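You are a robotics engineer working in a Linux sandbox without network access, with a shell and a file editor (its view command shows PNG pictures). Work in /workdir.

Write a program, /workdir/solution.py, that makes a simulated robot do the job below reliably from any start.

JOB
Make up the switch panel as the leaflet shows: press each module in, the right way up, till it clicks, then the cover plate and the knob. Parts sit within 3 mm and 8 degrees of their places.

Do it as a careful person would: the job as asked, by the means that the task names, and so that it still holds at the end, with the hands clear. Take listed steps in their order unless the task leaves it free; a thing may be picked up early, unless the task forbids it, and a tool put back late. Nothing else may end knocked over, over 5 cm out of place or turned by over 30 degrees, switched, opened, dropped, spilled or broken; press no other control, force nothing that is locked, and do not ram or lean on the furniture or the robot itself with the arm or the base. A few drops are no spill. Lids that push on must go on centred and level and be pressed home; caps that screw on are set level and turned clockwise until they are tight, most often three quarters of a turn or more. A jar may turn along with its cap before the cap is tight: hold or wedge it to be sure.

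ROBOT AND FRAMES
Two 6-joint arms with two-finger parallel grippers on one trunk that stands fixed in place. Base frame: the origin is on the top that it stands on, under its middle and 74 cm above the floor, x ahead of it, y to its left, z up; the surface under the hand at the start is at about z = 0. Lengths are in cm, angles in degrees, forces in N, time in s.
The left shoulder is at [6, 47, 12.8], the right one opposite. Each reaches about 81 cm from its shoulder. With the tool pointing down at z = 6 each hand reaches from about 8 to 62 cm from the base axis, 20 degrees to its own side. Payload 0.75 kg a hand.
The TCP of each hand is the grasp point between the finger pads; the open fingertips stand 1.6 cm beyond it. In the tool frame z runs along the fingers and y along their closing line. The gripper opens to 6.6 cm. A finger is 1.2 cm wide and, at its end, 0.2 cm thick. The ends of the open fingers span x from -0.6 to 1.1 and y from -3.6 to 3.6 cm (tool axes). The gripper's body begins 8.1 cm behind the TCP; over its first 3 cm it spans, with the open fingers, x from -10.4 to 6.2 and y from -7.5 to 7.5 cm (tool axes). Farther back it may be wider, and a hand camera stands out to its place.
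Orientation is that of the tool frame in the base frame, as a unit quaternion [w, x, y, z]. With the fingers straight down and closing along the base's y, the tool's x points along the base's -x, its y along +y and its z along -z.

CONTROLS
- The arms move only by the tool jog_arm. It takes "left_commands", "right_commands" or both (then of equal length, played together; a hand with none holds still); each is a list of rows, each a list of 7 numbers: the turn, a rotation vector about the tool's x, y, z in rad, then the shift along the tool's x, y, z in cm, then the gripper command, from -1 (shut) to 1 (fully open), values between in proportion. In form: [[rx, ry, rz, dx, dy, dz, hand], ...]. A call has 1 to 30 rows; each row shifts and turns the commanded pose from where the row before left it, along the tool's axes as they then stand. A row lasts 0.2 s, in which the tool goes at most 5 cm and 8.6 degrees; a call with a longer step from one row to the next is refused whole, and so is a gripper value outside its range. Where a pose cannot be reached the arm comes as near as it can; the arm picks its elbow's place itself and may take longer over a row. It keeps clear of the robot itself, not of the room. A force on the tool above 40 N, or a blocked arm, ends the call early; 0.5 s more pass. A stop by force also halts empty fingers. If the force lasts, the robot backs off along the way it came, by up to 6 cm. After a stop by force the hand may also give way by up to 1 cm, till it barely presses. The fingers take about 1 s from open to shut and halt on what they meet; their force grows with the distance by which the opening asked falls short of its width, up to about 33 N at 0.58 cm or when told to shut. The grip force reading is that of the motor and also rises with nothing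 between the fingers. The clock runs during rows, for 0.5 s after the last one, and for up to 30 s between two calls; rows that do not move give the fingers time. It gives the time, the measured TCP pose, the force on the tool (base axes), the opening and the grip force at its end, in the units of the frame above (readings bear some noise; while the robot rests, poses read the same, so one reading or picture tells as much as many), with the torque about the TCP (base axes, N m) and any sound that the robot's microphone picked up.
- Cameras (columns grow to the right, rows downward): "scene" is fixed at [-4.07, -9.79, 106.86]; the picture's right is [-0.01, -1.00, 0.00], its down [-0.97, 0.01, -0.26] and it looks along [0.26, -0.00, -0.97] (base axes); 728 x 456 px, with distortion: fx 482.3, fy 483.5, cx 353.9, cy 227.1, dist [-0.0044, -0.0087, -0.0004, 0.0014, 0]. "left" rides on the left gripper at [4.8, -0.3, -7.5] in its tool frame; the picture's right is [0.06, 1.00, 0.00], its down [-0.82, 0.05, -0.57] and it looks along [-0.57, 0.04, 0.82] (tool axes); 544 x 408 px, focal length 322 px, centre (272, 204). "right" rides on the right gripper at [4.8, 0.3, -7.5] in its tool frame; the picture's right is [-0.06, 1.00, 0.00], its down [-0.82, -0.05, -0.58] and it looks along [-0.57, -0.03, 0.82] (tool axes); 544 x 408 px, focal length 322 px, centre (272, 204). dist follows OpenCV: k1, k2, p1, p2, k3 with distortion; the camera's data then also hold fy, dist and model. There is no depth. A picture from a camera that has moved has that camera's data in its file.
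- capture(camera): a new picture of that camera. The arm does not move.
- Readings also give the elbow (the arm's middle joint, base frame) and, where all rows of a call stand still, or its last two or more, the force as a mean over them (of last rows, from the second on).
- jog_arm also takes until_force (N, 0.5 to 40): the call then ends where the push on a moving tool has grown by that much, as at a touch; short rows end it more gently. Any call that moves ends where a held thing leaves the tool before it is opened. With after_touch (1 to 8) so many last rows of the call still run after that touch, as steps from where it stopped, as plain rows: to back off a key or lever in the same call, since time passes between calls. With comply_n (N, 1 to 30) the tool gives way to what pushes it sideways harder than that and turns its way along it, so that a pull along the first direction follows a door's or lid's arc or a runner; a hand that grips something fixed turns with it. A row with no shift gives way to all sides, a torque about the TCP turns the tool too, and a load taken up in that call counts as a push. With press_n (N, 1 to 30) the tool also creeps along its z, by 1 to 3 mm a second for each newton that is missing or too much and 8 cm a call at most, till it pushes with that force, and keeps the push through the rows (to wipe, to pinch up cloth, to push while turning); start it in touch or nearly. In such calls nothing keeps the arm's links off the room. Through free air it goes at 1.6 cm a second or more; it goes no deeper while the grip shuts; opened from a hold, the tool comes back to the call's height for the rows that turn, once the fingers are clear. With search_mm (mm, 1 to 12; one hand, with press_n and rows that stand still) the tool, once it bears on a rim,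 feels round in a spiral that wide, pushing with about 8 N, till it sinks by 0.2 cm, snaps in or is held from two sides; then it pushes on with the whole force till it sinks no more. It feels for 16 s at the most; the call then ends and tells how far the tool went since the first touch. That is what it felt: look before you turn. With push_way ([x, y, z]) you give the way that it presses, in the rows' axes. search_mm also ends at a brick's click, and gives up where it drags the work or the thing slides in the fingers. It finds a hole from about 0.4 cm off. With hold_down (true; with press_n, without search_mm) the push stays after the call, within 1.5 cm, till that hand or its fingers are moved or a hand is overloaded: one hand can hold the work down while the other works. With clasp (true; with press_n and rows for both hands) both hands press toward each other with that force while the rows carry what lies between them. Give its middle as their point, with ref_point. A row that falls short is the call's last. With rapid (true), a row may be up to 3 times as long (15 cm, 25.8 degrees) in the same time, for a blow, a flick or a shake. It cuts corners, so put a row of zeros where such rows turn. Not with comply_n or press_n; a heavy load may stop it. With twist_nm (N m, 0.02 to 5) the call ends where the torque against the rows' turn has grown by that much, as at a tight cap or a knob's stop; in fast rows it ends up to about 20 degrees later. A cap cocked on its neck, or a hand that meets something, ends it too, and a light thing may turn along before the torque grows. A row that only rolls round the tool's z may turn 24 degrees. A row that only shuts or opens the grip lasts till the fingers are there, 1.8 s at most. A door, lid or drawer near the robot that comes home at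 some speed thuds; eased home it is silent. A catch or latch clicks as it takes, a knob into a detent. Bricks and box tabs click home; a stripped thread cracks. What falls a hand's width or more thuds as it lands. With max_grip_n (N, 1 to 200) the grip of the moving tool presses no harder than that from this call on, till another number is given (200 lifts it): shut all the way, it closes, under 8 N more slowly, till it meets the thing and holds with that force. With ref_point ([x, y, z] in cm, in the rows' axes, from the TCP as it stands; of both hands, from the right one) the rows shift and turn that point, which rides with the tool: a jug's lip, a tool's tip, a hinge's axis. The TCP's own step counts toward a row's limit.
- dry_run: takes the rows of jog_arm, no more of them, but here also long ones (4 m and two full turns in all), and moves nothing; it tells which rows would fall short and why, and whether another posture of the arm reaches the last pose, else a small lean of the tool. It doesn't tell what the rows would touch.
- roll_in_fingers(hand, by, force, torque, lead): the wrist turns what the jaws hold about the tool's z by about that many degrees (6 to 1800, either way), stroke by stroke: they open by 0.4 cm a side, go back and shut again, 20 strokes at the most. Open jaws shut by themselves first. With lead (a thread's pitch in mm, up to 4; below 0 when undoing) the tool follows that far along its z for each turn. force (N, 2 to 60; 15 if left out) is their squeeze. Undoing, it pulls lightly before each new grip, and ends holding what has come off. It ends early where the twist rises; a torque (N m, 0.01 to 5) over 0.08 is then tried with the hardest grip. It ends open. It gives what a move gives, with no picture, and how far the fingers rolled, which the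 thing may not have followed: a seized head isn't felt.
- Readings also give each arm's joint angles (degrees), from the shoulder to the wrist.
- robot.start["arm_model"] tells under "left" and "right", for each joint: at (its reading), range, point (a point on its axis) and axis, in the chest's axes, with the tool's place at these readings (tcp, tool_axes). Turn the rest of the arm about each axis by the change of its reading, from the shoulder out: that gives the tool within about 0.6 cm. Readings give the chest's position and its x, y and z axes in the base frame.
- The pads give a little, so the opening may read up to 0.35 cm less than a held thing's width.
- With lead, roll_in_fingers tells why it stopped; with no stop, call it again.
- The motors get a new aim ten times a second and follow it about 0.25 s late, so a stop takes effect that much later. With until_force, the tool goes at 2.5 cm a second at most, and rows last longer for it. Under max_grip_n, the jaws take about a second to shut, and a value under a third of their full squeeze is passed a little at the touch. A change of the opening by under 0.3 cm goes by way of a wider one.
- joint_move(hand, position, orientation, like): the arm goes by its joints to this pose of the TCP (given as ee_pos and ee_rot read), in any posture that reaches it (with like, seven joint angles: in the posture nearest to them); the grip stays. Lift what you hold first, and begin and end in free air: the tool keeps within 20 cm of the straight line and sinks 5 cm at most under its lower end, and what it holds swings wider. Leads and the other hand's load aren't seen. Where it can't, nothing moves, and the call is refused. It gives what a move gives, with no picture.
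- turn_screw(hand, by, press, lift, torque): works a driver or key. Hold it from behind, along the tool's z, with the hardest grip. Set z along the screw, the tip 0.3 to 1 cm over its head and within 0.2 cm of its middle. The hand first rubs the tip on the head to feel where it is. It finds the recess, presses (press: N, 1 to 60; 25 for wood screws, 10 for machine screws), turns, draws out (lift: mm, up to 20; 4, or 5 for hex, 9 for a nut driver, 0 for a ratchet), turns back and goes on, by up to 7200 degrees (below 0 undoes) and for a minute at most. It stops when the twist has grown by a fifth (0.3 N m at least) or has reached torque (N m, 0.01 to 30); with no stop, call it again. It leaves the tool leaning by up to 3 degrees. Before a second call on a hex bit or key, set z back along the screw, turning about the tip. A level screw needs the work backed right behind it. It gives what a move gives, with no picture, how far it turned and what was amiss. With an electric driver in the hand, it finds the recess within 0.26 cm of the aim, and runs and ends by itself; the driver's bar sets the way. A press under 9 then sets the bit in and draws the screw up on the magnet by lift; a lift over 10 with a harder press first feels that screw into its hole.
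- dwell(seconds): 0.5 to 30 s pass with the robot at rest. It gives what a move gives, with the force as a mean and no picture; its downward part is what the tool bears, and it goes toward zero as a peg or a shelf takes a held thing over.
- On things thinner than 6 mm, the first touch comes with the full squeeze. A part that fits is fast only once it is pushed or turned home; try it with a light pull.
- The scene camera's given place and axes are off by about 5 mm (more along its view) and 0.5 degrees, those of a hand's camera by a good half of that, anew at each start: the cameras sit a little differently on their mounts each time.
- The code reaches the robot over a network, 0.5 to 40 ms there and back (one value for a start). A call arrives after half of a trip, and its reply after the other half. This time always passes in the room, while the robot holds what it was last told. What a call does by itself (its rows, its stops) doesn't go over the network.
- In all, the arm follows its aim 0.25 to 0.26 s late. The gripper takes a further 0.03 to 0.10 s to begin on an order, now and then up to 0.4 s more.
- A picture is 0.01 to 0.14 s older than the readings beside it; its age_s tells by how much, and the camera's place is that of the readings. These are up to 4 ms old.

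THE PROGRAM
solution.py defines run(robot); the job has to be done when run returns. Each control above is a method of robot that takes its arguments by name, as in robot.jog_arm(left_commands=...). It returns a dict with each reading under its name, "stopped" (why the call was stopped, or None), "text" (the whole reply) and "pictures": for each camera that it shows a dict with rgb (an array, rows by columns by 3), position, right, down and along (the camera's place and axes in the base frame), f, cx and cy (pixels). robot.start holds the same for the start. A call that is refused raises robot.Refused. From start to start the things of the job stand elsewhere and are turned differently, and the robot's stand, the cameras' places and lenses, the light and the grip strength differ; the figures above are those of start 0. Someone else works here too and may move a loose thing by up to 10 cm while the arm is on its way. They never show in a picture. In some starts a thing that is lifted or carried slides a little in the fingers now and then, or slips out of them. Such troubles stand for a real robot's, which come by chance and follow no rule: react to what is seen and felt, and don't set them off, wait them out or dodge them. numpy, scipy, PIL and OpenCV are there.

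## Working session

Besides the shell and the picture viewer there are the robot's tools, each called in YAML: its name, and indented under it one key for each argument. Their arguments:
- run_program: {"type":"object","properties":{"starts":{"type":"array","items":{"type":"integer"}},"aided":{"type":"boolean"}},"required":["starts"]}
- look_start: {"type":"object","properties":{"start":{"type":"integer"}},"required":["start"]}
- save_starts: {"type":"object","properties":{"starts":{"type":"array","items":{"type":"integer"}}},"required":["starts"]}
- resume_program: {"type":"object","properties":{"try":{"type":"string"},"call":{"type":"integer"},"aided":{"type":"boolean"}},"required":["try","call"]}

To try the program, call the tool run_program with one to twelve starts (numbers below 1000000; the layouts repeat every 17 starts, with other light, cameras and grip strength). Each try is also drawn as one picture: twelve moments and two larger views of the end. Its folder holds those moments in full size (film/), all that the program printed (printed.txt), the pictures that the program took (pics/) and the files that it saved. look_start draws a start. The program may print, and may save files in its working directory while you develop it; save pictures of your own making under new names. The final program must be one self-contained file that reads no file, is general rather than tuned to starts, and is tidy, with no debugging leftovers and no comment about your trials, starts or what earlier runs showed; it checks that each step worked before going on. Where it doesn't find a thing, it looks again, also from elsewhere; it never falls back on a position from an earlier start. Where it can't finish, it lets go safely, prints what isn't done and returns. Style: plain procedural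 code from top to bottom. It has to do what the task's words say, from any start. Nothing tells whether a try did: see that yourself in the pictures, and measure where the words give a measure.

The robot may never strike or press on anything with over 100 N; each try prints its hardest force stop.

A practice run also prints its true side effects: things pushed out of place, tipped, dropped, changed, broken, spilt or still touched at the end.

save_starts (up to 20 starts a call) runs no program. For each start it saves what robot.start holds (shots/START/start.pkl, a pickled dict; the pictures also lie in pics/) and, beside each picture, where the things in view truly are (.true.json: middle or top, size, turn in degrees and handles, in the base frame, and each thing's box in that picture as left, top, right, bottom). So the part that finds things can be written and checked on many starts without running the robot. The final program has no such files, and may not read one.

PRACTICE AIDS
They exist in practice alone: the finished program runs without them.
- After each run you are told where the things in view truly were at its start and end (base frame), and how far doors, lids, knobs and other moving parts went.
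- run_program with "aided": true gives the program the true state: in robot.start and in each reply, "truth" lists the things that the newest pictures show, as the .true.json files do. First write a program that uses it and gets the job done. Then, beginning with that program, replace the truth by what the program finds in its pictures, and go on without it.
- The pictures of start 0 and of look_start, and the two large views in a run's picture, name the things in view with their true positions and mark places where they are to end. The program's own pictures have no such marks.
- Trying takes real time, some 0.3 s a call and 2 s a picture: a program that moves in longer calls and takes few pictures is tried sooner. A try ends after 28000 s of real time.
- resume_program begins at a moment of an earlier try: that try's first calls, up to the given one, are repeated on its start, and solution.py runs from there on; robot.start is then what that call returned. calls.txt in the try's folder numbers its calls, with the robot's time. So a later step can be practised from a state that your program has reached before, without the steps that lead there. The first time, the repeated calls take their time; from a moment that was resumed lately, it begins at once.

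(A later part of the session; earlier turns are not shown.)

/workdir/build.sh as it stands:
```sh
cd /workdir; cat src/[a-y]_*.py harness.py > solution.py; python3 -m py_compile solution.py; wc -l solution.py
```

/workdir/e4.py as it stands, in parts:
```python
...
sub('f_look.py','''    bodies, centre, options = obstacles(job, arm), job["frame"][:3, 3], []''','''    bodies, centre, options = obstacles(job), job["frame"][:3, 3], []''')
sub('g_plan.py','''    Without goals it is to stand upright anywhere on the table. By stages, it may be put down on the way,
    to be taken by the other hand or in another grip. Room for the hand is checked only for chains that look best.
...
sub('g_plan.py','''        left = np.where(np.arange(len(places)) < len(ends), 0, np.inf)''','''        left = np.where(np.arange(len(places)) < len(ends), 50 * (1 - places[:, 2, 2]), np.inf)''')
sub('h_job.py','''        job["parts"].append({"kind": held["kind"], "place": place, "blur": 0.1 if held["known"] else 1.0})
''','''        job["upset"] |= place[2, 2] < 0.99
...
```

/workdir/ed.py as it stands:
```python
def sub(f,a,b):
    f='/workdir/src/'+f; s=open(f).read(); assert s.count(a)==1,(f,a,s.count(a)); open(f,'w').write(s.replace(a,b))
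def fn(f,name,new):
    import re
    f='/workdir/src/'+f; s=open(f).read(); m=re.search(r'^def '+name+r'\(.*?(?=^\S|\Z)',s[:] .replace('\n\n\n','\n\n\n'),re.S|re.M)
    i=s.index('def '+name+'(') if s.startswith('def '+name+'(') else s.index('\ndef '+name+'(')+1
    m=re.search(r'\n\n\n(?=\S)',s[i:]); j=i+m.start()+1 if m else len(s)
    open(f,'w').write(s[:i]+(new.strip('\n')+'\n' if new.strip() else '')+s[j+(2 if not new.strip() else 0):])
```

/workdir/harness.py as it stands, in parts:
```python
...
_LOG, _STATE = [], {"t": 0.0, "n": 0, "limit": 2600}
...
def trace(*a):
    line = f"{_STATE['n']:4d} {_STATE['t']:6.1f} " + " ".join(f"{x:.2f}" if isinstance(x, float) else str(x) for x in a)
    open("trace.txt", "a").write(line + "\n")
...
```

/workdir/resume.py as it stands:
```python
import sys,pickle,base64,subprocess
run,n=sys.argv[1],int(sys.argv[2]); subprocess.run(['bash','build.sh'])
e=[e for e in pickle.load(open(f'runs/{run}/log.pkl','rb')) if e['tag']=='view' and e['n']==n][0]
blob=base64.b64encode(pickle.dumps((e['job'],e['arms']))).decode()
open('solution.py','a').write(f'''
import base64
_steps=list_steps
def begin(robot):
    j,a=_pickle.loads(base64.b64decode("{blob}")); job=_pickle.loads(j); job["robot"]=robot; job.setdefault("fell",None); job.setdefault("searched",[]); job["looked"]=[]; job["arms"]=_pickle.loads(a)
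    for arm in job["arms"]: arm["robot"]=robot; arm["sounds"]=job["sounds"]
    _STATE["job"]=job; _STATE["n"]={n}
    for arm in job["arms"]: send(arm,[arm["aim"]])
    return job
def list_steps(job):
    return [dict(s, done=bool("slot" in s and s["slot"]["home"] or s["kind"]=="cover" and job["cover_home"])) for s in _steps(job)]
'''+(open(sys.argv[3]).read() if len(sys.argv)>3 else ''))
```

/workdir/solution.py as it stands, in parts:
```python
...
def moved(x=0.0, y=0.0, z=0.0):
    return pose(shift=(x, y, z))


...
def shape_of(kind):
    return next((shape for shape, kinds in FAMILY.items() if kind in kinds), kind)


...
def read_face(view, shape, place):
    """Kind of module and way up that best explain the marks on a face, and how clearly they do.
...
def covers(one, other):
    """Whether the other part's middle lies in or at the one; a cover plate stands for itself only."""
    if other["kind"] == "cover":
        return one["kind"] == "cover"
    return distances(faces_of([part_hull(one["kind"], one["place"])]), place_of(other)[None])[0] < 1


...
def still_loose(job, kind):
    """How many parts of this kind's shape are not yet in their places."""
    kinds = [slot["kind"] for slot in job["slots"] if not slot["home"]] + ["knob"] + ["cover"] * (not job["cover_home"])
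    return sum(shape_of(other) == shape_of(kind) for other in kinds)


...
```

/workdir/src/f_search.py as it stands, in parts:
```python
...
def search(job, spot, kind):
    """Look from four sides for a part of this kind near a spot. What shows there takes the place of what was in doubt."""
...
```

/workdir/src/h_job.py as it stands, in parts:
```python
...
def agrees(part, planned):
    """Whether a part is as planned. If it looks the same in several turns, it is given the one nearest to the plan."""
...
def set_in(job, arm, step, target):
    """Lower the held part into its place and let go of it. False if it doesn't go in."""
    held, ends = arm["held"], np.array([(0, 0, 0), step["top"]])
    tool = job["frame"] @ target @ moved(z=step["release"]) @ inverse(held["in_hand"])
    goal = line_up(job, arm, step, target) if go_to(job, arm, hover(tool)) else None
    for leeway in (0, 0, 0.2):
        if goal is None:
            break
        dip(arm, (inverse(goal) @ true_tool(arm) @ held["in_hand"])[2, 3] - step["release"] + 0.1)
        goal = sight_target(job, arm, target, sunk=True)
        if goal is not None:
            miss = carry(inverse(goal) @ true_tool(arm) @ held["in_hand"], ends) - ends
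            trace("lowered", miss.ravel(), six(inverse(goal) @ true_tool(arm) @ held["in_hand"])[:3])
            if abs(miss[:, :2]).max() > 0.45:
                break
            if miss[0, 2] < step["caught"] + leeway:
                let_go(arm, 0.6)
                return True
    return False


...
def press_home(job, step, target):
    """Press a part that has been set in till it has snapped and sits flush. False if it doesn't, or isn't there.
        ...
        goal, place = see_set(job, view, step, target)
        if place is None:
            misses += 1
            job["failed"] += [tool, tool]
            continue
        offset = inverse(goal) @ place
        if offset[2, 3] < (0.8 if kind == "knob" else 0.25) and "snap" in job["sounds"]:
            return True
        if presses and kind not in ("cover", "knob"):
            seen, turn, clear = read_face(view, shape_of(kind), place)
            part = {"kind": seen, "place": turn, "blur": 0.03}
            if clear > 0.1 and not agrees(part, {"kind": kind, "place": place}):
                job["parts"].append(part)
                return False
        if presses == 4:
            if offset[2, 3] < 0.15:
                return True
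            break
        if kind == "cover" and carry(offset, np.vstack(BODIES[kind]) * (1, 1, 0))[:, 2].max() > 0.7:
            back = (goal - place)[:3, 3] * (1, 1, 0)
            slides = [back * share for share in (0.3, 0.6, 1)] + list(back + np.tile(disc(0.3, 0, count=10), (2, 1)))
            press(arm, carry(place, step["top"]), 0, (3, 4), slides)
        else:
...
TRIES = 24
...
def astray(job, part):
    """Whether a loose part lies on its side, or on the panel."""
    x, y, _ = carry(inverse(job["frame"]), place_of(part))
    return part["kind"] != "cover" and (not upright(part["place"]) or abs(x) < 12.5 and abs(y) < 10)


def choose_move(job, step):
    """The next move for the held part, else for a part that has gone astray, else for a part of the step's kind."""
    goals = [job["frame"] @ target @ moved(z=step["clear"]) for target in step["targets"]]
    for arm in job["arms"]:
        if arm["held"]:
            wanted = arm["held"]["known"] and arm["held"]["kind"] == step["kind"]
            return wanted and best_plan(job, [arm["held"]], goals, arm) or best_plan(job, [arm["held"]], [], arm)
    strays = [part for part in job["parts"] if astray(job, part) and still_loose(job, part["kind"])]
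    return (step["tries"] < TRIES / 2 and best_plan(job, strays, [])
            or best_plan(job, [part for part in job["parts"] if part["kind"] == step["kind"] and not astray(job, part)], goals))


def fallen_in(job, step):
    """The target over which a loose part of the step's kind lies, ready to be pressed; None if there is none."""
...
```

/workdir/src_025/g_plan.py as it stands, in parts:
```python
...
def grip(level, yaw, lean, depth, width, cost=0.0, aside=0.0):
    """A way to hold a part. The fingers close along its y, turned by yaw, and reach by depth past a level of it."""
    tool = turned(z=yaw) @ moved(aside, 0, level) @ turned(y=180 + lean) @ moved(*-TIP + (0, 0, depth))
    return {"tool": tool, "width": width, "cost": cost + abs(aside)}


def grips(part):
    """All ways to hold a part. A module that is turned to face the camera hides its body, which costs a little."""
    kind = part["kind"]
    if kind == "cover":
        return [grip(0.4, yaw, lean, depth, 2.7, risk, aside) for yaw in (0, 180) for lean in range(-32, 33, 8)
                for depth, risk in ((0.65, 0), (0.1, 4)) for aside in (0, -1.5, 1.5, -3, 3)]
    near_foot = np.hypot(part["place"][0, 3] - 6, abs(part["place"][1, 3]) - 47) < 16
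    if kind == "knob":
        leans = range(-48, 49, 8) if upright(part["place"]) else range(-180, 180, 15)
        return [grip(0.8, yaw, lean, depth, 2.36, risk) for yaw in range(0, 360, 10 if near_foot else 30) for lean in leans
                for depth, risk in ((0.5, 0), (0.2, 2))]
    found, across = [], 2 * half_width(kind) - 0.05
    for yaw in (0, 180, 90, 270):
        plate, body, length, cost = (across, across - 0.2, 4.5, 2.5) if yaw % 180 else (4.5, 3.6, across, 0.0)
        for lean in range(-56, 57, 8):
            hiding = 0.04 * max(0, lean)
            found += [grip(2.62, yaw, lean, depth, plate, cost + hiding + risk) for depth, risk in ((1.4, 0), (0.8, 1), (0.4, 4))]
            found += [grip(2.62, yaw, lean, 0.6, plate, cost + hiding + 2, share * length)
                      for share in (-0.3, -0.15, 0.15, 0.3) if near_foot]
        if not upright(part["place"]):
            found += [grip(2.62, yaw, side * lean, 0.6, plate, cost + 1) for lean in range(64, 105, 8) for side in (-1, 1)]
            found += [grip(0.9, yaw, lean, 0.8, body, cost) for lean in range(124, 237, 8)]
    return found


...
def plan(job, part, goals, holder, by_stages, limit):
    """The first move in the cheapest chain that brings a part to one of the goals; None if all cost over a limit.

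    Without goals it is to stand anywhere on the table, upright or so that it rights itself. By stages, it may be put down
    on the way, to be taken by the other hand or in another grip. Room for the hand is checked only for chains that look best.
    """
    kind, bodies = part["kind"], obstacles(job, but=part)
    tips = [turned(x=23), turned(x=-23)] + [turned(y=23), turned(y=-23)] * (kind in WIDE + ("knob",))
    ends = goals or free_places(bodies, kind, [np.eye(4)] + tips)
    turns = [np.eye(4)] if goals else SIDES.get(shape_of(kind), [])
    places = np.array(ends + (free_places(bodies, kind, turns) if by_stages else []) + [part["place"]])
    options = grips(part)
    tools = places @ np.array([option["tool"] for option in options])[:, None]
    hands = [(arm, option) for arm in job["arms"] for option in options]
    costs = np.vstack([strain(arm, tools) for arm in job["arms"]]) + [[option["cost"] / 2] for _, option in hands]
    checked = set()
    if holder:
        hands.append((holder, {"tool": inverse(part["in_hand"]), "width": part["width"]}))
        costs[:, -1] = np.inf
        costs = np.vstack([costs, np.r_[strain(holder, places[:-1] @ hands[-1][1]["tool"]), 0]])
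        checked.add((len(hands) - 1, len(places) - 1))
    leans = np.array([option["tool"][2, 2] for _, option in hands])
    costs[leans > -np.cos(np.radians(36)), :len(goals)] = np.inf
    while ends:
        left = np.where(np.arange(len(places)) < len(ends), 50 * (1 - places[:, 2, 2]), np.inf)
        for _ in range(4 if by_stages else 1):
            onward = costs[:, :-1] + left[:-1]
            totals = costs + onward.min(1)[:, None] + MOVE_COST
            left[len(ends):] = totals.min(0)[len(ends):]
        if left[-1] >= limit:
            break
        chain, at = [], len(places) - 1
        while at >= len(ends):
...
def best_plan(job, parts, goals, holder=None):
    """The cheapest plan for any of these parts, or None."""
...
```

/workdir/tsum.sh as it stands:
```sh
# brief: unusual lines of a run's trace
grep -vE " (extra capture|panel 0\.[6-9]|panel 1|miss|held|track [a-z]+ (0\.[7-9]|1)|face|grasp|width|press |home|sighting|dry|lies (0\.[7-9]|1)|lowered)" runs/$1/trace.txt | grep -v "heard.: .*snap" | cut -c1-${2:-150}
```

```bash
cd /workdir && cat > t71.py <<'E'
import glob,re,collections
import numpy as np
C=collections.Counter(); rows=[]
for d in sorted(glob.glob('runs/0[23]*_start*')):
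    try: L=open(d+'/trace.txt').read().split('\n')
    except: continue
    if int(d[5:8])<20: continue
    for i,l in enumerate(L):
        m=re.search(r'plan (\w+) ([\d.]+) (\w+) held ([\d.]+) \[(.*?)\] \[.*\] (\d+)$',l)
        if m and m[1] not in('cover','knob'):
            low=[];press=0;slid=[];lies=None
            for k in L[i+1:]:
                if ' plan ' in k or 'STEP' in k: break
                if 'lowered' in k: low.append(float(re.findall(r'-?[\d.]+',k.split('lowered')[1])[2]))
                if ' press ' in k: press+=1
                if 'SLID' in k: slid.append(k.split('SLID')[1][:28])
                if ' lies ' in k and lies is None: lies=k.split('lies')[1]
            nar=float(m[4])<3
            C[nar,len(low)]+=1
            if nar or len(low)>1: print(d[5:],l.split()[0],m[1],m[4],low,press,len(slid),lies,'|',k[12:40])
print(C)
E
python3 t71.py
```

```text
020_start11 547 red 4.50 [1.66, 1.59] 0 0  0.57 [-3.24  4.22  1.03  0.27  0.14  2.05] | STEP socket
020_start12 702 red 2.20 [] 0 0 None | plan red 9.86 right held 2.2
020_start12 705 red 2.20 [] 0 0 None | plan red 10.12 right held 2.
020_start8 960 red 2.20 [1.47] 3 0  0.92 [ 2.42 -0.76  0.19 -0.02 -0.09  1.38] | STEP socket
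021_start11 307 amber 4.50 [1.93, 1.55] 4 0  1.00 [ 8.43 -0.11 -0.64  0.03  0.07  1.46] | STEP red
021_start13 47 plain 4.50 [1.82, 1.48] 2 0  0.96 [ 0.07  0.92  0.11  0.02 -0.02  1.46] | STEP plain
021_start13 216 blank 4.50 [1.65, 1.5] 3 0  1.00 [ 0.25 -0.67 -0.01  0.    0.06  1.5 ] | STEP regulator
021_start13 475 socket 4.50 [1.87, 1.4] 1 0 None | STEP cover
021_start14 395 socket 4.50 [1.7, 1.43] 1 0 None | STEP red
021_start15 252 regulator 4.50 [1.87, 1.59] 1 0 None | STEP charger
021_start15 312 amber 4.50 [1.87, 1.54] 4 0  0.98 [-7.82  0.14 -0.5  -0.05 -0.05  1.47] | STEP red
021_start15 345 red 4.50 [1.84, 1.58] 6 0  0.96 [ 0.65 -0.15 -0.36 -0.02 -0.05  1.47] | STEP socket
021_start15 381 socket 4.50 [1.65, 1.57] 1 0 None | STEP red
021_start15 419 red 2.20 [1.4] 4 0  0.97 [-2.92 -0.65 -0.03 -0.01  0.08  1.41] | STEP socket
021_start15 457 socket 4.50 [1.66, 1.44] 25 0 None | STEP cover
021_start16 260 blank 4.50 [1.86, 1.51] 3 0  0.97 [-0.7  -0.53  1.13 -0.07 -0.06  1.48] | STEP regulator
021_start16 422 socket 4.50 [1.71, 1.62] 1 0 None | STEP red
021_start16 482 red 2.20 [1.41] 3 0  0.82 [-1.82 -0.38 -0.21 -0.01  0.02  1.3 ] | STEP socket
021_start16 515 socket 4.50 [1.98, 1.6] 1 0 None | STEP cover
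021_start8 808 red 2.20 [1.35] 3 0  0.98 [ 0.87 -0.78  0.03 -0.   -0.07  1.3 ] | STEP socket
024_start11 320 amber 4.50 [1.88, 1.8, 1.46] 4 0  1.00 [ 2.56  0.73 -0.46  0.06 -0.02  1.41] | STEP red
024_start11 449 socket 4.50 [1.88, 1.79, 1.56] 1 0 None | STEP cover
024_start15 259 regulator 4.50 [1.82, 1.34] 1 0 None | STEP charger
024_start15 327 amber 4.50 [2.05, 2.03, 2.03] 0 1 None | plan amber 10.64 right held 
024_start15 442 red 2.20 [1.52] 4 0  0.97 [ 0.24 -0.27  0.19  0.01 -0.06  1.53] | STEP socket
024_start15 476 socket 4.50 [1.67, 1.39] 26 0 None | STEP cover
024_start34 449 red 4.50 [1.68, 1.56] 3 0  1.00 [ 5.5   0.59  0.19  0.07 -0.01  1.46] | STEP socket
024_start35 219 blank 4.50 [1.66, 1.49] 3 0  0.98 [-6.96 -1.01  0.14 -0.01 -0.06  1.46] | STEP regulator
024_start35 342 amber 2.20 [1.49] 3 1  0.80 [-6.81 -0.39  0.18 -0.03 -0.02  1.39] | STEP red
024_start35 401 socket 4.50 [1.84, 1.59] 1 0 None | STEP red
024_start37 440 socket 4.50 [1.86, 1.34] 26 0 None | STEP cover
024_start38 390 socket 4.50 [1.81, 1.71, 1.41] 1 0 None | STEP red
024_start40 291 charger 4.50 [1.66, 1.5] 3 0  1.00 [2.39 1.38 1.39 0.04 0.11 1.47] | STEP amber
024_start40 350 amber 2.20 [1.47] 3 0  0.79 [ 0.64 -0.29 -0.03 -0.03  0.05  1.49] | STEP red
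024_start40 480 red 2.20 [1.35] 3 0  0.97 [-3.    0.09  0.01  0.04 -0.19  1.41] | STEP socket
024_start41 424 socket 4.50 [1.89, 1.71, 1.48] 1 0 None | STEP red
024_start43 162 plain 2.20 [1.44] 9 0  0.99 [-6.44  0.65 -0.17  0.03 -0.09  1.37] | STEP red
024_start43 500 red 2.20 [1.43] 3 0  0.98 [-2.33  0.84 -0.23  0.03 -0.14  1.16] | STEP socket
024_start43 533 socket 4.50 [1.65, 1.53] 1 0 None | STEP cover
024_start44 457 socket 4.50 [1.89, 1.78, 1.74] 1 0 None | STEP cover
024_start50 233 blank 4.50 [1.68, 1.59] 3 0  0.99 [ 0.75 -1.82 -0.93  0.01  0.08  1.59] | STEP regulator
024_start50 414 socket 4.50 [1.68, 1.51] 1 0 None | STEP red
024_start50 471 red 2.20 [1.38] 3 0  0.87 [-6.54  0.53  0.39  0.02 -0.05  1.43] | STEP socket
024_start50 503 socket 4.50 [1.84, 1.49] 1 0 None | STEP cover
030_start51 326 amber 2.20 [1.98, 1.9] 0 2 None | plan amber 11.28 right held 
030_start51 339 amber 2.20 [1.59] 3 0  0.81 [ 6.95 -0.69 -0.14  0.02  0.03  1.54] | STEP red
030_start51 406 socket 4.50 [1.88, 1.68, 1.61] 1 0 None | STEP red
030_start51 471 socket 4.50 [1.77, 1.67, 1.64] 1 0 None | STEP cover
030_start52 393 amber 2.20 [1.48] 3 1  0.81 [ 2.04 -0.82 -0.26 -0.03  0.1   1.46] | STEP red
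030_start53 219 blank 4.50 [1.89, 1.62] 3 0  0.98 [-4.15  0.01 -0.31  0.06  0.04  1.54] | STEP regulator
030_start53 400 socket 4.50 [1.86, 1.66, 1.57] 1 0 None | STEP red
030_start57 47 plain 4.50 [2.09, 1.48] 3 0  0.94 [ 0.14 -0.55 -0.13 -0.02 -0.01  1.47] | STEP plain
030_start57 355 amber 2.20 [1.47] 3 0  0.83 [ 1.53 -0.39  0.19 -0.02  0.06  1.38] | STEP red
030_start57 537 red 2.20 [1.31] 4 1  0.98 [-0.36 -0.73 -0.04 -0.   -0.04  1.36] | STEP socket
030_start59 49 plain 4.50 [1.66, 1.54] 3 0  0.98 [-6.11  1.29 -0.52  0.04 -0.06  1.53] | STEP plain
030_start59 160 plain 2.20 [1.72, 1.72, 1.72] 6 1  0.68 [ 9.44  0.25 -0.49  0.02 -0.08  1.  ] | plan blank 10.65 right [26.6
030_start59 686 blank 4.50 [1.94, 1.84, 1.79] 4 0  1.00 [ 2.28  0.16  0.93  0.   -0.08  1.5 ] | STEP regulator
030_start59 787 charger 4.50 [1.86, 1.68, 1.5] 3 0  0.85 [-1.06  1.01  0.38 -0.01  0.09  1.44] | STEP amber
030_start59 1060 red 4.50 [1.81, 1.51] 3 0  1.00 [ 7.14  0.63 -0.55  0.06 -0.02  1.45] | STEP socket
030_start59 1095 socket 4.50 [1.79, 1.61] 1 0 None | STEP red
030_start59 1222 red 2.20 [1.3] 3 1  0.93 [-5.29 -0.83 -0.07 -0.03 -0.12  1.49] | STEP socket
030_start61 168 plain 4.50 [1.68, 1.58] 9 0  0.96 [-8.35 -0.86  0.22 -0.05 -0.06  1.46] | STEP red
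030_start61 484 socket 4.50 [1.87, 1.68, 1.46] 1 0 None | STEP cover
030_start63 479 red 2.20 [1.54] 3 0  0.99 [ 3.7  -0.65  0.05 -0.02  0.13  1.37] | STEP socket
030_start63 513 socket 4.50 [1.72, 1.52] 26 0 None | STEP cover
030_start64 472 socket 4.50 [1.7, 1.51] 1 0 None | STEP cover
030_start65 121 plain 4.50 [1.87, 1.5] 3 0  0.92 [-1.03 -1.22  0.25 -0.06 -0.03  1.4 ] | STEP plain
030_start65 162 plain 4.50 [1.81, 1.5] 3 0  0.95 [ 0.09  0.37  0.14  0.02 -0.04  1.45] | STEP red
030_start65 327 amber 4.50 [1.67, 1.49] 4 0  1.00 [ 5.11  0.39 -0.04  0.04  0.06  1.48] | STEP red
030_start66 477 red 2.20 [1.45] 5 1  0.94 [ 5.37 -0.09 -1.19 -0.    0.04  1.48] | STEP socket
030_start67 574 red 2.20 [1.34] 3 0  0.91 [ 1.2   0.18  0.07  0.03 -0.09  1.39] | STEP socket
Counter({(False, 1): 436, (False, 2): 36, (False, 0): 29, (True, 1): 19, (False, 3): 12, (True, 0): 2, (True, 2): 1, (True, 3): 1})
```

```bash
cd /workdir && for s in 56 63 64 65 53 66 67 51 52 61 57; do echo "== $s"; bash tsum.sh 030_start$s 130 | grep -vE "STEP| plan | parts | errors | frame | cover 0" | head -30; done
```

```text
== 56
 146  279.9 LOOK FURTHER plain survey 0
== 63
 216  305.4 track red 0.67 [-0.01  0.01  0.16  0.   -0.    0.03]
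 218  308.1 track red 0.67 [-0.2  -0.2  -0.31  0.03 -0.04  0.07]
 322  452.9 track charger 0.00 [ 0.97 -1.4   3.1   0.43  0.27 -0.05]
 322  452.9 LOOK FURTHER charger survey 0
 498  706.2 extra jog_arm {'heard': 'pop'}
 704 1027.1 lies 0.69 [-1.08 -1.83 -0.   -0.02  0.03  0.59]
 712 1037.1 lies 0.64 [-1.18 -2.56 -0.   -0.02  0.    0.4 ]
== 64
 154  298.6 SLID 0.65 0.86 [-0.05 -3.73  0.18 -0.06 -0.04  0.19]
 226  412.7 SLID 0.77 0.99 [ 0.06 -2.47 -0.4   0.01  0.01  0.01]
 313  545.6 LOOK FURTHER amber survey 0
 520  895.8 rubbed [ 0.09  0.2  -0.85]
== 65
  44  102.3 track plain 0.00 [ 2.22 -1.21  0.89  0.37  0.54  0.17]
 152  285.4 LOOK FURTHER plain survey 0
 360  616.6 track red 0.67 [ 0.63  0.14 -0.41 -0.11  0.2  -0.19]
 519  867.9 rubbed [ 0.07  0.35 -0.29]
== 53
 469  792.7 SLID 0.34 0.91 [-0.11 -7.72 -0.05 -0.03 -0.02  0.08]
 551  926.7 SLID 0.45 0.82 [ 0.08  2.97  0.01  0.07 -0.01  0.05]
== 66
 473  682.5 track red 0.60 [-0.27 -0.07  0.12  0.04 -0.03 -0.01]
 479  695.5 SLID 0.47 0.63 [-0.14 -0.6   0.15  0.    0.01  0.26]
 499  729.7 extra jog_arm {'heard': 'pop'}
== 67
 144  257.4 track plain 0.69 [-0.45  0.03 -0.02  0.02 -0.06  0.05]
 570  734.3 track red 0.68 [-0.02 -0.05 -0.29  0.01  0.02  0.02]
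 660  888.0 rubbed [-0.12 -0.11  0.01]
 670  906.0 rubbed [-0.01 -0.24 -0.43]
 715  967.5 SLID 0.58 0.84 [ 0.05  2.49 -0.13  0.08 -0.03 -0.15]
== 51
 333  554.1 SLID 0.57 0.63 [-1.55 -6.63 -0.3   0.06  0.02 -0.57]
 335  556.6 SLID 0.51 0.60 [-0.26 -2.88 -0.05  0.    0.01 -0.14]
 339  569.1 SLID 0.40 0.66 [-0.2  10.28 -0.24  0.02 -0.02  0.71]
 548  904.4 SLID 0.61 0.84 [ 0.03  2.55 -0.03  0.06 -0.01 -0.08]
 558  918.6 lies 0.53 [-0.26  1.51  0.    0.02 -0.04  0.08]
 560  920.6 lies 0.50 [ 0.76  1.73  0.    0.03 -0.01  0.03]
 562  923.0 lies 0.62 [-0.93  0.78  0.    0.    0.03  0.25]
 570  933.2 lies 0.65 [-1.21  0.36  0.   -0.04  0.04  0.19]
== 52
 313  488.2 SLID 0.72 0.83 [-0.22 -1.18 -0.18 -0.01 -0.    0.02]
 395  587.8 SLID 0.64 0.74 [-1.14  0.64 -0.21 -0.01  0.   -0.01]
 473  700.1 LOOK FURTHER red survey 0
 475  706.1 LOOK FURTHER red look_at [20.13 34.1   0.83]
 477  710.7 LOOK FURTHER red look_at [43.51 12.74  1.67]
 479  714.8 LOOK FURTHER red look_at [ 51.41 -46.42   1.68]
 482  722.0 LOOK FURTHER red look_at [ 39.38 -49.42   0.8 ]
 679  979.8 lies 0.64 [ 0.66 -0.04  0.    0.01 -0.03  0.3 ]
== 61
 141  253.7 LOOK FURTHER plain survey 0
 151  275.0 SLID 0.53 0.84 [ 0.3  -7.52 -0.22 -0.08 -0.03  0.23]
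 246  429.6 track blank 0.00 [ 1.19 -1.65  4.45  0.38  0.23 -0.22]
 249  436.4 LOOK FURTHER blank survey 0
 544  903.7 track knob 0.00 [-1.11  1.19 -6.47 -0.64 -0.76 -0.1 ]
 544  903.7 LOOK FURTHER knob survey 0
 621 1031.9 lies 0.68 [-1.29  0.64  0.   -0.   -0.    0.39]
== 57
 241  426.3 SLID 0.57 0.91 [-0.21  1.82  0.02 -0.01  0.01 -0.08]
 448  719.3 LOOK FURTHER red survey 0
 450  723.3 LOOK FURTHER red look_at [52.88  6.97  1.76]
 452  729.2 LOOK FURTHER red look_at [26.22 26.41  0.74]
 454  735.5 LOOK FURTHER red survey 45
 457  740.2 LOOK FURTHER red survey -45
 460  751.9 LOOK FURTHER red look_at [ 22.  -14.    1.5]
 463  763.4 LOOK FURTHER red look_at [ 36.  -14.    1.5]
 465  765.5 LOOK FURTHER red look_at [ 22.  -28.    1.5]
 467  768.1 LOOK FURTHER red look_at [ 36.  -28.    1.5]
 469  770.2 LOOK FURTHER red look_at [22.   0.   1.5]
 472  777.7 LOOK FURTHER red look_at [36.   0.   1.5]
 474  779.8 LOOK FURTHER red look_at [  8.  -14.    1.5]
 477  789.5 LOOK FURTHER red look_at [  8.  -28.    1.5]
 479  791.7 LOOK FURTHER red look_at [ 50.  -14.    1.5]
 481  797.9 LOOK FURTHER red look_at [8.  0.  1.5]
 484  807.2 LOOK FURTHER red look_at [ 50.  -28.    1.5]
 487  815.8 LOOK FURTHER red look_at [ 22.  -42.    1.5]
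 489  820.1 LOOK FURTHER red look_at [50.   0.   1.5]
 492  827.6 LOOK FURTHER red look_at [ 36.  -42.    1.5]
 495  834.6 LOOK FURTHER red look_at [22.  14.   1.5]
 498  841.8 LOOK FURTHER red look_at [36.  14.   1.5]
 500  843.9 LOOK FURTHER red look_at [  8.  -42.    1.5]
 500  843.9 LOOK FURTHER red look_at [ -6.  -14.    1.5]
 503  852.7 LOOK FURTHER red look_at [ 8.  14.   1.5]
 506  865.0 LOOK FURTHER red look_at [ 50.  -42.    1.5]
 509  873.8 LOOK FURTHER red look_at [ -6.  -28.    1.5]
 511  880.3 LOOK FURTHER red look_at [-6.   0.   1.5]
 515  896.0 LOOK FURTHER red look_at [50.  14.   1.5]
 518  905.9 LOOK FURTHER red look_at [ 22.  -56.    1.5]
```

```bash
cd /workdir && cp -r src src_030 && cat > p1.py <<'E'
from ed import *
sub('g_plan.py','''    costs[leans > -np.cos(np.radians(36)), :len(goals)] = np.inf
''','''    costs[leans > -np.cos(np.radians(36)), :len(goals)] = np.inf
    costs[[option["width"] < 2.3 for _, option in hands], :len(goals)] += 10
''')
sub('g_plan.py','''    on the way, to be taken by the other hand or in another grip. Room for the hand is checked only for chains that look best.
''','''    on the way, to be taken by the other hand or in another grip. Room for the hand is checked only for chains that look best.
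    A narrow module that is held by its long sides turns in the fingers easily, so it is rather not set in like that.
''')
sub('g_plan.py','''for share in (-0.3, -0.15, 0.15, 0.3) if near_foot]''','''for share in (-0.3, -0.15, 0.15, 0.3) if near_foot or "searched" in part]''')
sub('h_job.py','''        if presses and kind not in ("cover", "knob"):
            seen, turn, clear = read_face(view, shape_of(kind), place)
            part = {"kind": seen, "place": turn, "blur": 0.03}
            if clear > 0.1 and not agrees(part, {"kind": kind, "place": place}):
                job["parts"].append(part)
                return False
''','''        if presses and "slot" in step:
            seen, turn, clear = read_face(view, shape_of(kind), place)
            if clear > 0.1 and not agrees({"kind": seen, "place": turn}, {"kind": kind, "place": place}):
                break
''')
sub('h_job.py','''    for leeway in (0, 0, 0.2):
''','''    for leeway in (0, 0, 0.2 * (held["width"] > 2.3)):
''')
fn('h_job.py','choose_move','''def choose_move(job, step):
    """The next move for the held part, else for a part that has gone astray, else for a part of the step's kind."""
    goals = [job["frame"] @ target @ moved(z=step["clear"]) for target in step["targets"]]
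    if any(covers({"kind": step["kind"], "place": goals[0]}, part) for part in job["parts"] if "searched" in part and part["kind"] != "cover"):
        goals = []
    for arm in job["arms"]:
        if arm["held"]:
            wanted = goals and arm["held"]["known"] and arm["held"]["kind"] == step["kind"]
            return wanted and best_plan(job, [arm["held"]], goals, arm) or best_plan(job, [arm["held"]], [], arm)
    strays = [part for part in job["parts"] if astray(job, part) and still_loose(job, part["kind"])]
    fitting = [part for part in job["parts"] if goals and part["kind"] == step["kind"] and not astray(job, part)]
    return step["tries"] < TRIES / 2 and best_plan(job, strays, []) or best_plan(job, fitting, goals)
''')
E
python3 p1.py && python3 resume.py 030_start59 182 && python3 -c "import ast;ast.parse(open('solution.py').read())" && sed -n 180,184p runs/030_start59/calls.txt | cut -c1-150; cat ed.py; cat x5.py
```

```text
2102 solution.py
180 266.7 s jog_arm
181 268.6 s jog_arm
182 268.7 s capture
183 270.2 s jog_arm
184 271.3 s jog_arm
def sub(f,a,b):
    f='/workdir/src/'+f; s=open(f).read(); assert s.count(a)==1,(f,a,s.count(a)); open(f,'w').write(s.replace(a,b))
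def fn(f,name,new):
    import re
    f='/workdir/src/'+f; s=open(f).read(); m=re.search(r'^def '+name+r'\(.*?(?=^\S|\Z)',s[:] .replace('\n\n\n','\n\n\n'),re.S|re.M)
    i=s.index('def '+name+'(') if s.startswith('def '+name+'(') else s.index('\ndef '+name+'(')+1
    m=re.search(r'\n\n\n(?=\S)',s[i:]); j=i+m.start()+1 if m else len(s)
    open(f,'w').write(s[:i]+(new.strip('\n')+'\n' if new.strip() else '')+s[j+(2 if not new.strip() else 0):])
import os
_rng=np.random.default_rng(int.from_bytes(os.urandom(4),'little')); _set_in=set_in; _b=begin
def begin(robot):
    job=_b(robot); job.setdefault("fell",None); job["looked"]=[]; return job
def set_in(job,arm,step,target):
    if step.get("dropped",0)<2 and (_rng.random()<PROB or "slot" not in step):
        step["dropped"]=step.get("dropped",0)+1; kind=step["kind"]
        for _ in range(30):
            xy=_rng.uniform(-1,1,2)*((13,9) if kind=="cover" else (11,8))
            xy=np.array([6.3,7.8]) if kind=="cover" and step["dropped"]==1 and _==0 else xy
            tool=moved(*xy[::-1])@job["frame"]@moved(z=3)@turned(z=_rng.normal()*15+heading(target))@inverse(arm["held"]["in_hand"])
            if strain(arm,tool)<np.inf and go_to(job,arm,hover(tool)): break
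        if not still_holds(job,arm): return False
        place=true_tool(arm)@arm["held"]["in_hand"]; let_go(arm,2.5); job["lost"]={"kind":kind,"place":place}; trace("DROPPED",kind,place[:3,3])
        return False
    return _set_in(job,arm,step,target)
PROB=0.6
```

```bash
cd /workdir && cat > x6.py <<'E'
_do=do_step
def do_step(job,step):
    if not _STATE.get("once"):
        _STATE["once"]=1; _STATE["limit"]=1000
        if press_home(job,step,step["targets"][0]): return True
    r=_do(job,step)
    if _STATE.get("twice"): raise RuntimeError("enough")
    _STATE["twice"]=1
    return r
E
python3 resume.py 030_start59 182 x6.py
```

```text
2102 solution.py
```

resume_program:
  try: "030_start59"
  call: 182
  aided: true

```text
start 59: the program ran to its end; ended at 851 s after 219 calls; force stops 0; side effects: none; picture: runs/031_start59/film.png
truly, at the start (base frame, cm): plain rocker module middle [22.0, 8.0, 1.7], turned 176.0 degrees; plain rocker module middle [7.0, -34.8, 1.7], turned -11.0 degrees; plain rocker module middle [15.0, 24.2, 1.7], turned -119.0 degrees; plain rocker module middle [36.6, 17.5, 1.7], turned 84.0 degrees; red-lit rocker module middle [2.5, -20.8, 1.8], turned 90.0 degrees; blank module middle [22.8, 19.4, 1.5], turned -87.0 degrees; fan regulator module middle [39.0, 9.0, 2.1], turned -63.0 degrees; black charger module middle [29.3, 11.6, 1.5], turned 172.0 degrees; amber lamp module middle [12.8, -29.4, 1.7], turned -116.0 degrees; red-lit rocker module middle [3.3, 11.4, 1.8], turned 65.0 degrees; socket module middle [37.7, -1.3, 1.5], turned -174.0 degrees; red-lit rocker module middle [-4.0, -37.4, 1.8], turned -179.0 degrees; socket module middle [35.3, 24.9, 1.5], turned 171.0 degrees; grey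 regulator knob middle [8.8, 17.4, 0.8], turned -133.0 degrees; white cover plate middle [29.2, -35.7, 2.0], turned -87.0 degrees; beech plate rest middle [29.2, -35.7, 0.8], turned -87.0 degrees
truly, at the end (base frame, cm): plain rocker module middle [26.2, -4.4, 4.8], turned -91.0 degrees; plain rocker module middle [26.2, -6.6, 4.8], turned -90.0 degrees; plain rocker module middle [26.2, -2.1, 4.8], turned -90.0 degrees; plain rocker module middle [26.2, -8.9, 4.7], turned -90.0 degrees; red-lit rocker module middle [2.5, -20.8, 1.8], turned 90.0 degrees; blank module middle [22.8, 19.4, 1.5], turned -87.0 degrees; fan regulator module middle [39.0, 9.0, 2.1], turned -63.0 degrees; black charger module middle [29.3, 11.6, 1.5], turned 172.0 degrees; amber lamp module middle [12.8, -29.4, 1.7], turned -116.0 degrees; red-lit rocker module middle [3.3, 11.4, 1.8], turned 65.0 degrees; socket module middle [37.7, -1.3, 1.5], turned -174.0 degrees; red-lit rocker module middle [-4.0, -37.4, 1.8], turned -179.0 degrees; socket module middle [35.3, 24.9, 1.5], turned 171.0 degrees; grey regulator knob middle [8.8, 17.4, 0.8], turned -133.0 degrees; white cover plate middle [29.2, -35.7, 2.0], turned -87.0 degrees; leaflet middle [55.3, -16.7, 13.3], turned -94.0 degrees
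20, in do_step
    if _STATE.get("twice"): raise RuntimeError("enough")
                            ^^^^^^^^^^^^^^^^^^^^^^^^^^^^
RuntimeError: enough

wall 445 cpu 162 sim 851 calls 401
```

```bash
cd /workdir; grep -v " dry " runs/031_start59/trace.txt | cut -c1-170 | head -120
```

```text
 184  270.1 STEP plain
 186  271.3 panel 0.98 [-0.03  0.14 -0.21  0.08  0.01 -0.01]
 186  271.3 home 0.55 [ 0.22 -0.03 -0.48  0.09 -0.02  0.08]
 186  271.3 lies 0.73 [ 9.36  0.14 -0.83  0.02 -0.08  0.99]
 190  277.8 press 8 [0.06 0.07 0.65]
 191  279.7 press 14 [0.04 0.1  0.62]
 192  281.6 press 20 [0.02 0.15 0.62]
 193  283.5 press 26 [0.02 0.21 0.62]
 194  285.5 press 30 [0.04 0.28 0.61]
 195  287.4 press 30 [0.04 0.29 0.61]
 199  291.2 panel 0.97 [-0.01  0.21 -0.11  0.06  0.01 -0.  ]
 199  291.2 home 0.63 [ 0.16 -0.03 -0.63  0.06 -0.1   0.01]
 199  291.2 lies 0.72 [10.49 -0.16 -0.49 -0.01 -0.1   0.92]
 203  297.5 press 8 [-0.   -0.01  0.66]
 204  299.4 press 14 [0.   0.03 0.63]
 205  301.3 press 20 [0.01 0.09 0.63]
 206  303.2 press 26 [0.01 0.14 0.63]
 207  305.2 press 30 [0.01 0.2  0.61]
 208  307.1 press 30 [0.01 0.21 0.61]
 212  310.9 panel 0.97 [-0.06  0.17 -0.14  0.03  0.01 -0.  ]
 212  310.9 home 0.58 [ 0.15 -0.02 -0.57  0.08 -0.1   0.02]
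 212  310.9 lies 0.70 [10.51 -0.   -0.42  0.   -0.1   0.91]
 216  317.6 press 8 [-0.02  0.14  0.61]
 217  319.5 press 14 [-0.02  0.18  0.6 ]
 218  321.4 press 20 [-0.01  0.31  0.6 ]
 219  323.4 press 26 [-0.01  0.37  0.59]
 220  325.3 press 30 [0.01 0.39 0.6 ]
 221  327.2 press 30 [0.01 0.4  0.6 ]
 226  333.1 panel 0.97 [ 0.07  0.16 -0.08  0.06  0.05 -0.01]
 226  333.1 home 0.54 [ 0.14 -0.04 -0.37  0.06 -0.08  0.  ]
 226  333.1 lies 0.74 [10.46 -0.33  0.29 -0.02 -0.1   0.94]
 230  339.6 press 8 [0.   0.15 0.61]
 231  341.5 press 14 [0.01 0.21 0.64]
 232  343.5 press 20 [0.01 0.32 0.63]
 233  345.4 press 26 [0.01 0.37 0.61]
 234  347.3 press 30 [-0.05  0.47  0.56]
 235  349.2 press 30 [-0.06  0.48  0.55]
 240  355.2 panel 0.97 [-0.03  0.2  -0.06  0.03  0.05  0.  ]
 240  355.2 home 0.58 [ 0.17 -0.03 -0.46  0.07 -0.09  0.01]
 240  355.2 lies 0.68 [10.27 -0.19 -0.31 -0.01 -0.1   0.9 ]
 242  359.9 cover 0.59 1.00 [ -0.01  -0.01 -86.67  29.57 -35.98   1.61]
 242  359.9 parts [('cover', 30.0, -36.0), ('knob', 9.0, 17.0), ('blank', 23.0, 19.0), ('red', 4.0, 11.0), ('socket', 36.0, 25.0), ('red', 44.0, 14.0), ('regulator', 40.0
 264  463.0 FOUND blank 32.13 0.76 [26.47 -6.94  6.03] [-29.73 -18.13  86.67]
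 275  524.1 FOUND blank 49.70 0.78 [26.49 -6.87  5.88] [-24.98 -22.71  87.39]
 296  642.0 FOUND blank 45.50 0.75 [26.49 -6.7   5.93] [-19.96 -26.81  88.91]
 296  642.0 plan blank 12.85 right [27.33 -6.56] 2.20 [ 12.56 -12.56  89.36  -0.    -1.36   3.66] [ 8. -6.  0.] None
 298  671.7 track blank 0.82 [-3.93 -1.67 -2.71  0.02 -0.25 -0.08]
 300  673.3 track blank 0.85 [-0.15  0.31 -0.12 -0.    0.03 -0.02]
 302  677.4 grasp [-0.01 -0.02 -0.04]
 303  678.3 width 2.09 2.20
 305  680.6 held 0.76 0.79 [-0.04  0.07  0.11  0.03 -0.01 -0.07]
 305  680.6 plan blank 5.90 right held 2.20 [ 12.58 -12.66  89.46  -0.01  -1.28   3.66] [ 8. -6.  0.] None
 307  683.7 held 0.85 0.79 [-0.04  0.07 -0.12 -0.01  0.01 -0.  ]
 313  695.2 plan plain 11.67 right [ 8.02 -6.26] 4.50 [  0.    -0.   180.    -0.28   0.     3.82] [26.69 -6.84  4.38] 0
 315  701.7 track plain 0.77 [-0.08  0.06 -0.06 -0.01 -0.    0.05]
 317  704.1 track plain 0.69 [ 0.14 -0.09  0.07  0.01  0.04  0.03]
 317  704.1 face plain 5.72
 318  706.1 grasp [-0.01  0.1   0.05]
 319  707.8 width 4.38 4.50
 321  710.5 held 0.81 0.81 [-0.18 -0.17  0.11  0.06 -0.01  0.02]
 321  710.5 plan plain 5.02 right held 4.50 [   0.26    0.28 -179.89   -0.22   -0.01    3.55] [26.69 -6.84  4.38] 0
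 323  712.9 held 0.81 0.81 [-0.02 -0.03 -0.04 -0.    0.    0.  ]
 323  712.9 panel 0.98 [-0.01  0.06  0.1   0.03  0.04  0.05]
 323  712.9 miss [-1.7   0.81  0.03  0.14 -0.24  3.22]
 325  714.7 held 0.76 0.76 [-0.05 -0.   -0.05 -0.    0.   -0.  ]
 325  714.7 panel 0.97 [ 0.11 -0.05 -0.09  0.    0.04  0.03]
 325  714.7 miss [-0.17  0.16 -0.04  0.01  0.    0.09]
 327  717.8 held 0.83 0.84 [ 0.01  0.04 -0.01 -0.01  0.    0.02]
 327  717.8 panel 0.92 [-0.01  0.01 -0.02  0.01  0.02  0.03]
 327  717.8 lowered [-0.04 -0.06  1.38 -0.11 -0.02  1.38] [-0.71 -1.12 -0.1 ]
 331  722.3 panel 0.97 [0.01 0.09 0.02 0.03 0.04 0.03]
 331  722.3 home 0.41 [-0.07 -0.07 -0.63 -0.16  0.02  0.05]
 331  722.3 lies 0.82 [-6.72 -0.86 -0.45 -0.03 -0.05  1.42]
 335  728.6 press 8 [ 0.17  0.13 -0.55]
 336  730.5 press 14 [ 0.03  0.14 -0.91]
 337  732.4 press 20 [ 0.02  0.15 -1.06]
 338  734.3 extra jog_arm {'heard': 'snap'}
 338  734.3 press 26 [-0.19  0.1  -1.51]
 343  740.3 panel 0.97 [-0.    0.12 -0.08  0.01  0.03  0.02]
 343  740.3 home 0.98 [-0.06  0.09  0.06  0.02  0.06  0.04]
 343  740.3 STEP plain
 343  740.3 LOOK FURTHER plain survey 0
 345  745.0 cover 0.58 1.00 [ -0.01  -0.01 -86.66  29.57 -35.98   1.61]
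 345  745.0 parts [('cover', 30.0, -36.0), ('knob', 9.0, 17.0), ('blank', 23.0, 19.0), ('red', 4.0, 11.0), ('socket', 36.0, 25.0), ('red', 44.0, 14.0), ('regulator', 40.0
 345  745.0 LOOK FURTHER plain look_at [ -3.7  -37.62   1.7 ]
 347  752.1 LOOK FURTHER plain look_at [  2.93 -20.87   1.69]
 349  755.3 LOOK FURTHER plain look_at [44.33 13.87  1.64]
 352  764.2 plan plain 11.29 left [44.46 13.92] 4.50 [ 0.   -0.    0.    0.28  0.    2.82] [20.  8.  0.] None
 354  771.3 track plain 0.73 [-0.03  0.01 -0.01  0.    0.01 -0.02]
 356  773.9 track plain 0.79 [-0.17  0.02 -0.12 -0.   -0.01  0.05]
 356  773.9 face plain 7.49
 357  775.9 grasp [0.04 0.06 0.06]
 358  777.3 width 4.18 4.50
 360  780.2 held 0.88 0.88 [ 0.12 -0.06 -0.08 -0.07  0.03  0.02]
 360  780.2 plan plain 11.22 left held 4.50 [ 0.12  0.06 -0.08  0.22 -0.03  2.67] [20.  8.  0.] None
 363  788.1 held 0.82 0.83 [-0.02  0.06  0.01 -0.    0.   -0.01]
 369  798.4 plan plain 6.28 right [19.96  8.11] 4.50 [ 12.56  -0.   179.56  -0.25   0.     2.86] [26.67 -9.09  4.38] 0
 372  809.5 track plain 0.82 [-0.07 -0.   -0.06 -0.   -0.01  0.05]
 374  812.2 track plain 0.76 [ 0.03  0.04 -0.1   0.03 -0.    0.05]
 374  812.2 face plain 5.41
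 375  814.2 grasp [-0.1  -0.   -0.02]
 376  815.8 width 4.21 4.50
 378  818.8 held 0.86 0.86 [ 0.08 -0.07 -0.09 -0.01 -0.01  0.05]
 378  818.8 plan plain 6.42 right held 4.50 [ 12.44   0.13 179.49  -0.19  -0.     2.75] [26.67 -9.09  4.38] 0
 380  821.2 held 0.89 0.89 [ 0.03  0.03 -0.01  0.01  0.   -0.  ]
 380  821.2 panel 1.00 [-0.01  0.05  0.04  0.02  0.02  0.03]
 380  821.2 miss [-1.52  0.83 -0.32 -0.05 -0.67  3.83]
 384  827.1 held 0.86 0.86 [-0.11 -0.11 -0.03  0.01  0.   -0.01]
 384  827.1 panel 0.98 [ 0.   -0.08 -0.1   0.02  0.04  0.03]
 384  827.1 miss [ 0.11  0.11  0.01 -0.03  0.04 -0.18]
 386  830.0 held 0.88 0.88 [-0.07 -0.12  0.02  0.    0.   -0.  ]
 386  830.0 panel 0.97 [0.08 0.01 0.01 0.01 0.04 0.03]
 386  830.0 lowered [-0.06 -0.05  1.43 -0.09 -0.03  1.43] [-0.44 -0.57 -0.09]
 390  834.8 panel 0.97 [0.03 0.04 0.02 0.03 0.03 0.01]
 390  834.8 home 0.40 [-0.01 -0.07 -0.04 -0.16 -0.1   0.08]
 390  834.8 lies 0.93 [ 0.03 -0.74 -0.25 -0.02 -0.03  1.4 ]
 394  841.1 press 8 [ 0.12 -0.02 -0.75]
 395  843.0 press 14 [ 0.26  0.02 -1.08]
 396  844.9 extra jog_arm {'heard': 'snap'}
 396  844.9 press 20 [ 0.1  -0.02 -1.53]
```

```bash
cd /workdir && for s in 63 66; do echo == $s; grep -E "STEP|pop|snap|press " runs/030_start$s/trace.txt | awk '$1>=470' | cut -c1-70 | awk '{printf "%s | ", $0; if (NR%3==0) print ""}' | head -24; echo; done; bash build.sh
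```

```text
== 63
 497  704.3 press 8 [ 0.17  0.27 -0.28] |  498  706.2 extra jog_arm {'heard': 'pop'} |  498  706.2 press 14 [ 0.3   0.25 -0.96] | 
 499  708.1 extra jog_arm {'heard': 'snap'} |  499  708.1 press 20 [ 0.18  0.21 -1.46] |  504  714.1 STEP socket | 
 530  757.6 extra jog_arm {'heard': 'snap'} |  530  757.6 press 8 [ 0.02 -0.03  0.04] |  539  769.7 press 12 [ 0.03  0.08 -0.12] | 
 540  771.6 press 18 [ 0.03  0.06 -0.14] |  548  783.4 press 12 [ 0.06  0.03 -0.14] |  549  785.3 press 18 [ 0.06  0.02 -0.15] | 
 557  796.9 press 12 [-0.01 -0.14 -0.13] |  558  798.8 press 18 [-0.01 -0.14 -0.14] |  566  810.6 press 12 [-0.07 -0.06 -0.13] | 
 567  812.5 press 18 [-0.07 -0.06 -0.13] |  575  824.3 press 12 [ 0.02  0.   -0.09] |  576  826.2 press 18 [ 0.03  0.01 -0.1 ] | 
 584  838.0 press 12 [-0.11 -0.    0.03] |  585  839.9 press 18 [-0.11 -0.02  0.03] |  593  852.0 press 12 [ 0.07 -0.07  0.06] | 
 594  853.9 press 18 [ 0.07 -0.07  0.05] |  602  866.7 press 12 [-0.01  0.03  0.08] |  603  868.6 press 18 [-0.01  0.03  0.07] | 
 611  880.2 press 12 [ 0.01 -0.05  0.06] |  612  882.1 press 18 [ 0.01 -0.06  0.05] |  619  891.6 press 12 [-0.09 -0.02 -0.04] | 
 620  893.5 press 18 [-0.09 -0.04 -0.05] |  628  905.6 extra jog_arm {'heard': 'snap'} |  628  905.6 press 12 [-0.03 -0.04  0.11] | 
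 636  917.6 press 12 [-0.02 -0.12 -0.01] |  637  919.6 press 18 [-0.02 -0.12 -0.01] |  645  931.5 press 12 [ 0.02 -0.02  0.12] | 
 646  933.5 press 18 [ 0.02 -0.02  0.13] |  648  936.1 STEP cover |  677  985.2 extra jog_arm {'heard': 'snap'} | 
 677  985.2 press 8 [0.05 0.03 0.03] |  681  989.0 STEP knob |  708 1033.3 extra jog_arm {'heard': 'snap'} | 
 708 1033.3 press 8 [ 0.01 -0.16 -0.54] | 
== 66
 496  723.9 press 8 [ 0.42  0.4  -0.34] |  497  725.8 press 14 [ 0.68  0.33 -1.03] |  498  727.8 press 20 [ 0.67  0.32 -1.11] | 
 499  729.7 extra jog_arm {'heard': 'pop'} |  499  729.7 press 26 [ 0.58  0.35 -1.45] |  500  731.6 extra jog_arm {'heard': 'snap'} | 
 500  731.6 press 30 [ 0.53  0.33 -1.55] |  505  737.7 STEP socket |  530  787.6 extra jog_arm {'heard': 'snap'} | 
 530  787.6 press 8 [-0.03 -0.03  0.02] |  539  799.7 press 12 [ 0.06 -0.01 -0.12] |  540  801.7 press 18 [ 0.06 -0.01 -0.12] | 
 548  813.6 press 12 [-0.02 -0.01 -0.1 ] |  549  815.5 press 18 [-0.01 -0.02 -0.11] |  557  827.3 press 12 [ 0.06 -0.03 -0.14] | 
 558  829.2 press 18 [ 0.06 -0.04 -0.13] |  566  841.1 press 12 [-0.08  0.01 -0.11] |  567  843.1 press 18 [-0.08 -0.   -0.11] | 
 575  855.0 press 12 [-0.04  0.05 -0.12] |  576  857.0 press 18 [-0.05  0.05 -0.11] |  584  868.8 press 12 [-0.02 -0.03  0.04] | 
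 585  870.7 press 18 [-0.01 -0.03  0.04] |  593  883.1 press 12 [-0.04 -0.04  0.16] |  594  885.0 press 18 [-0.04 -0.04  0.17] | 
 602  898.0 press 12 [-0.02 -0.07 -0.  ] |  603  899.9 press 18 [-0.02 -0.09 -0.01] |  611  911.9 press 12 [ 0.03  0.09 -0.02] | 
 612  913.9 press 18 [ 0.03  0.08 -0.02] |  620  926.0 press 12 [ 0.   -0.   -0.11] |  621  928.0 press 18 [ 0.01 -0.01 -0.11] | 
 629  940.0 extra jog_arm {'heard': 'snap'} |  629  940.0 press 12 [-0.02  0.06  0.04] |  637  952.1 press 12 [-0.   -0.01 -0.12] | 
 638  954.1 press 18 [-0.   -0.02 -0.11] |  646  966.1 press 12 [0.03 0.07 0.06] |  647  968.0 press 18 [0.03 0.08 0.07] | 
 649  970.7 STEP cover |  675 1012.9 extra jog_arm {'heard': 'snap'} |  675 1012.9 press 8 [-0.01 -0.01  0.01] | 
 679 1016.8 STEP knob |  720 1062.9 extra jog_arm {'heard': 'snap'} |  720 1062.9 press 8 [ 0.02 -0.01 -0.05] | 

2102 solution.py
```

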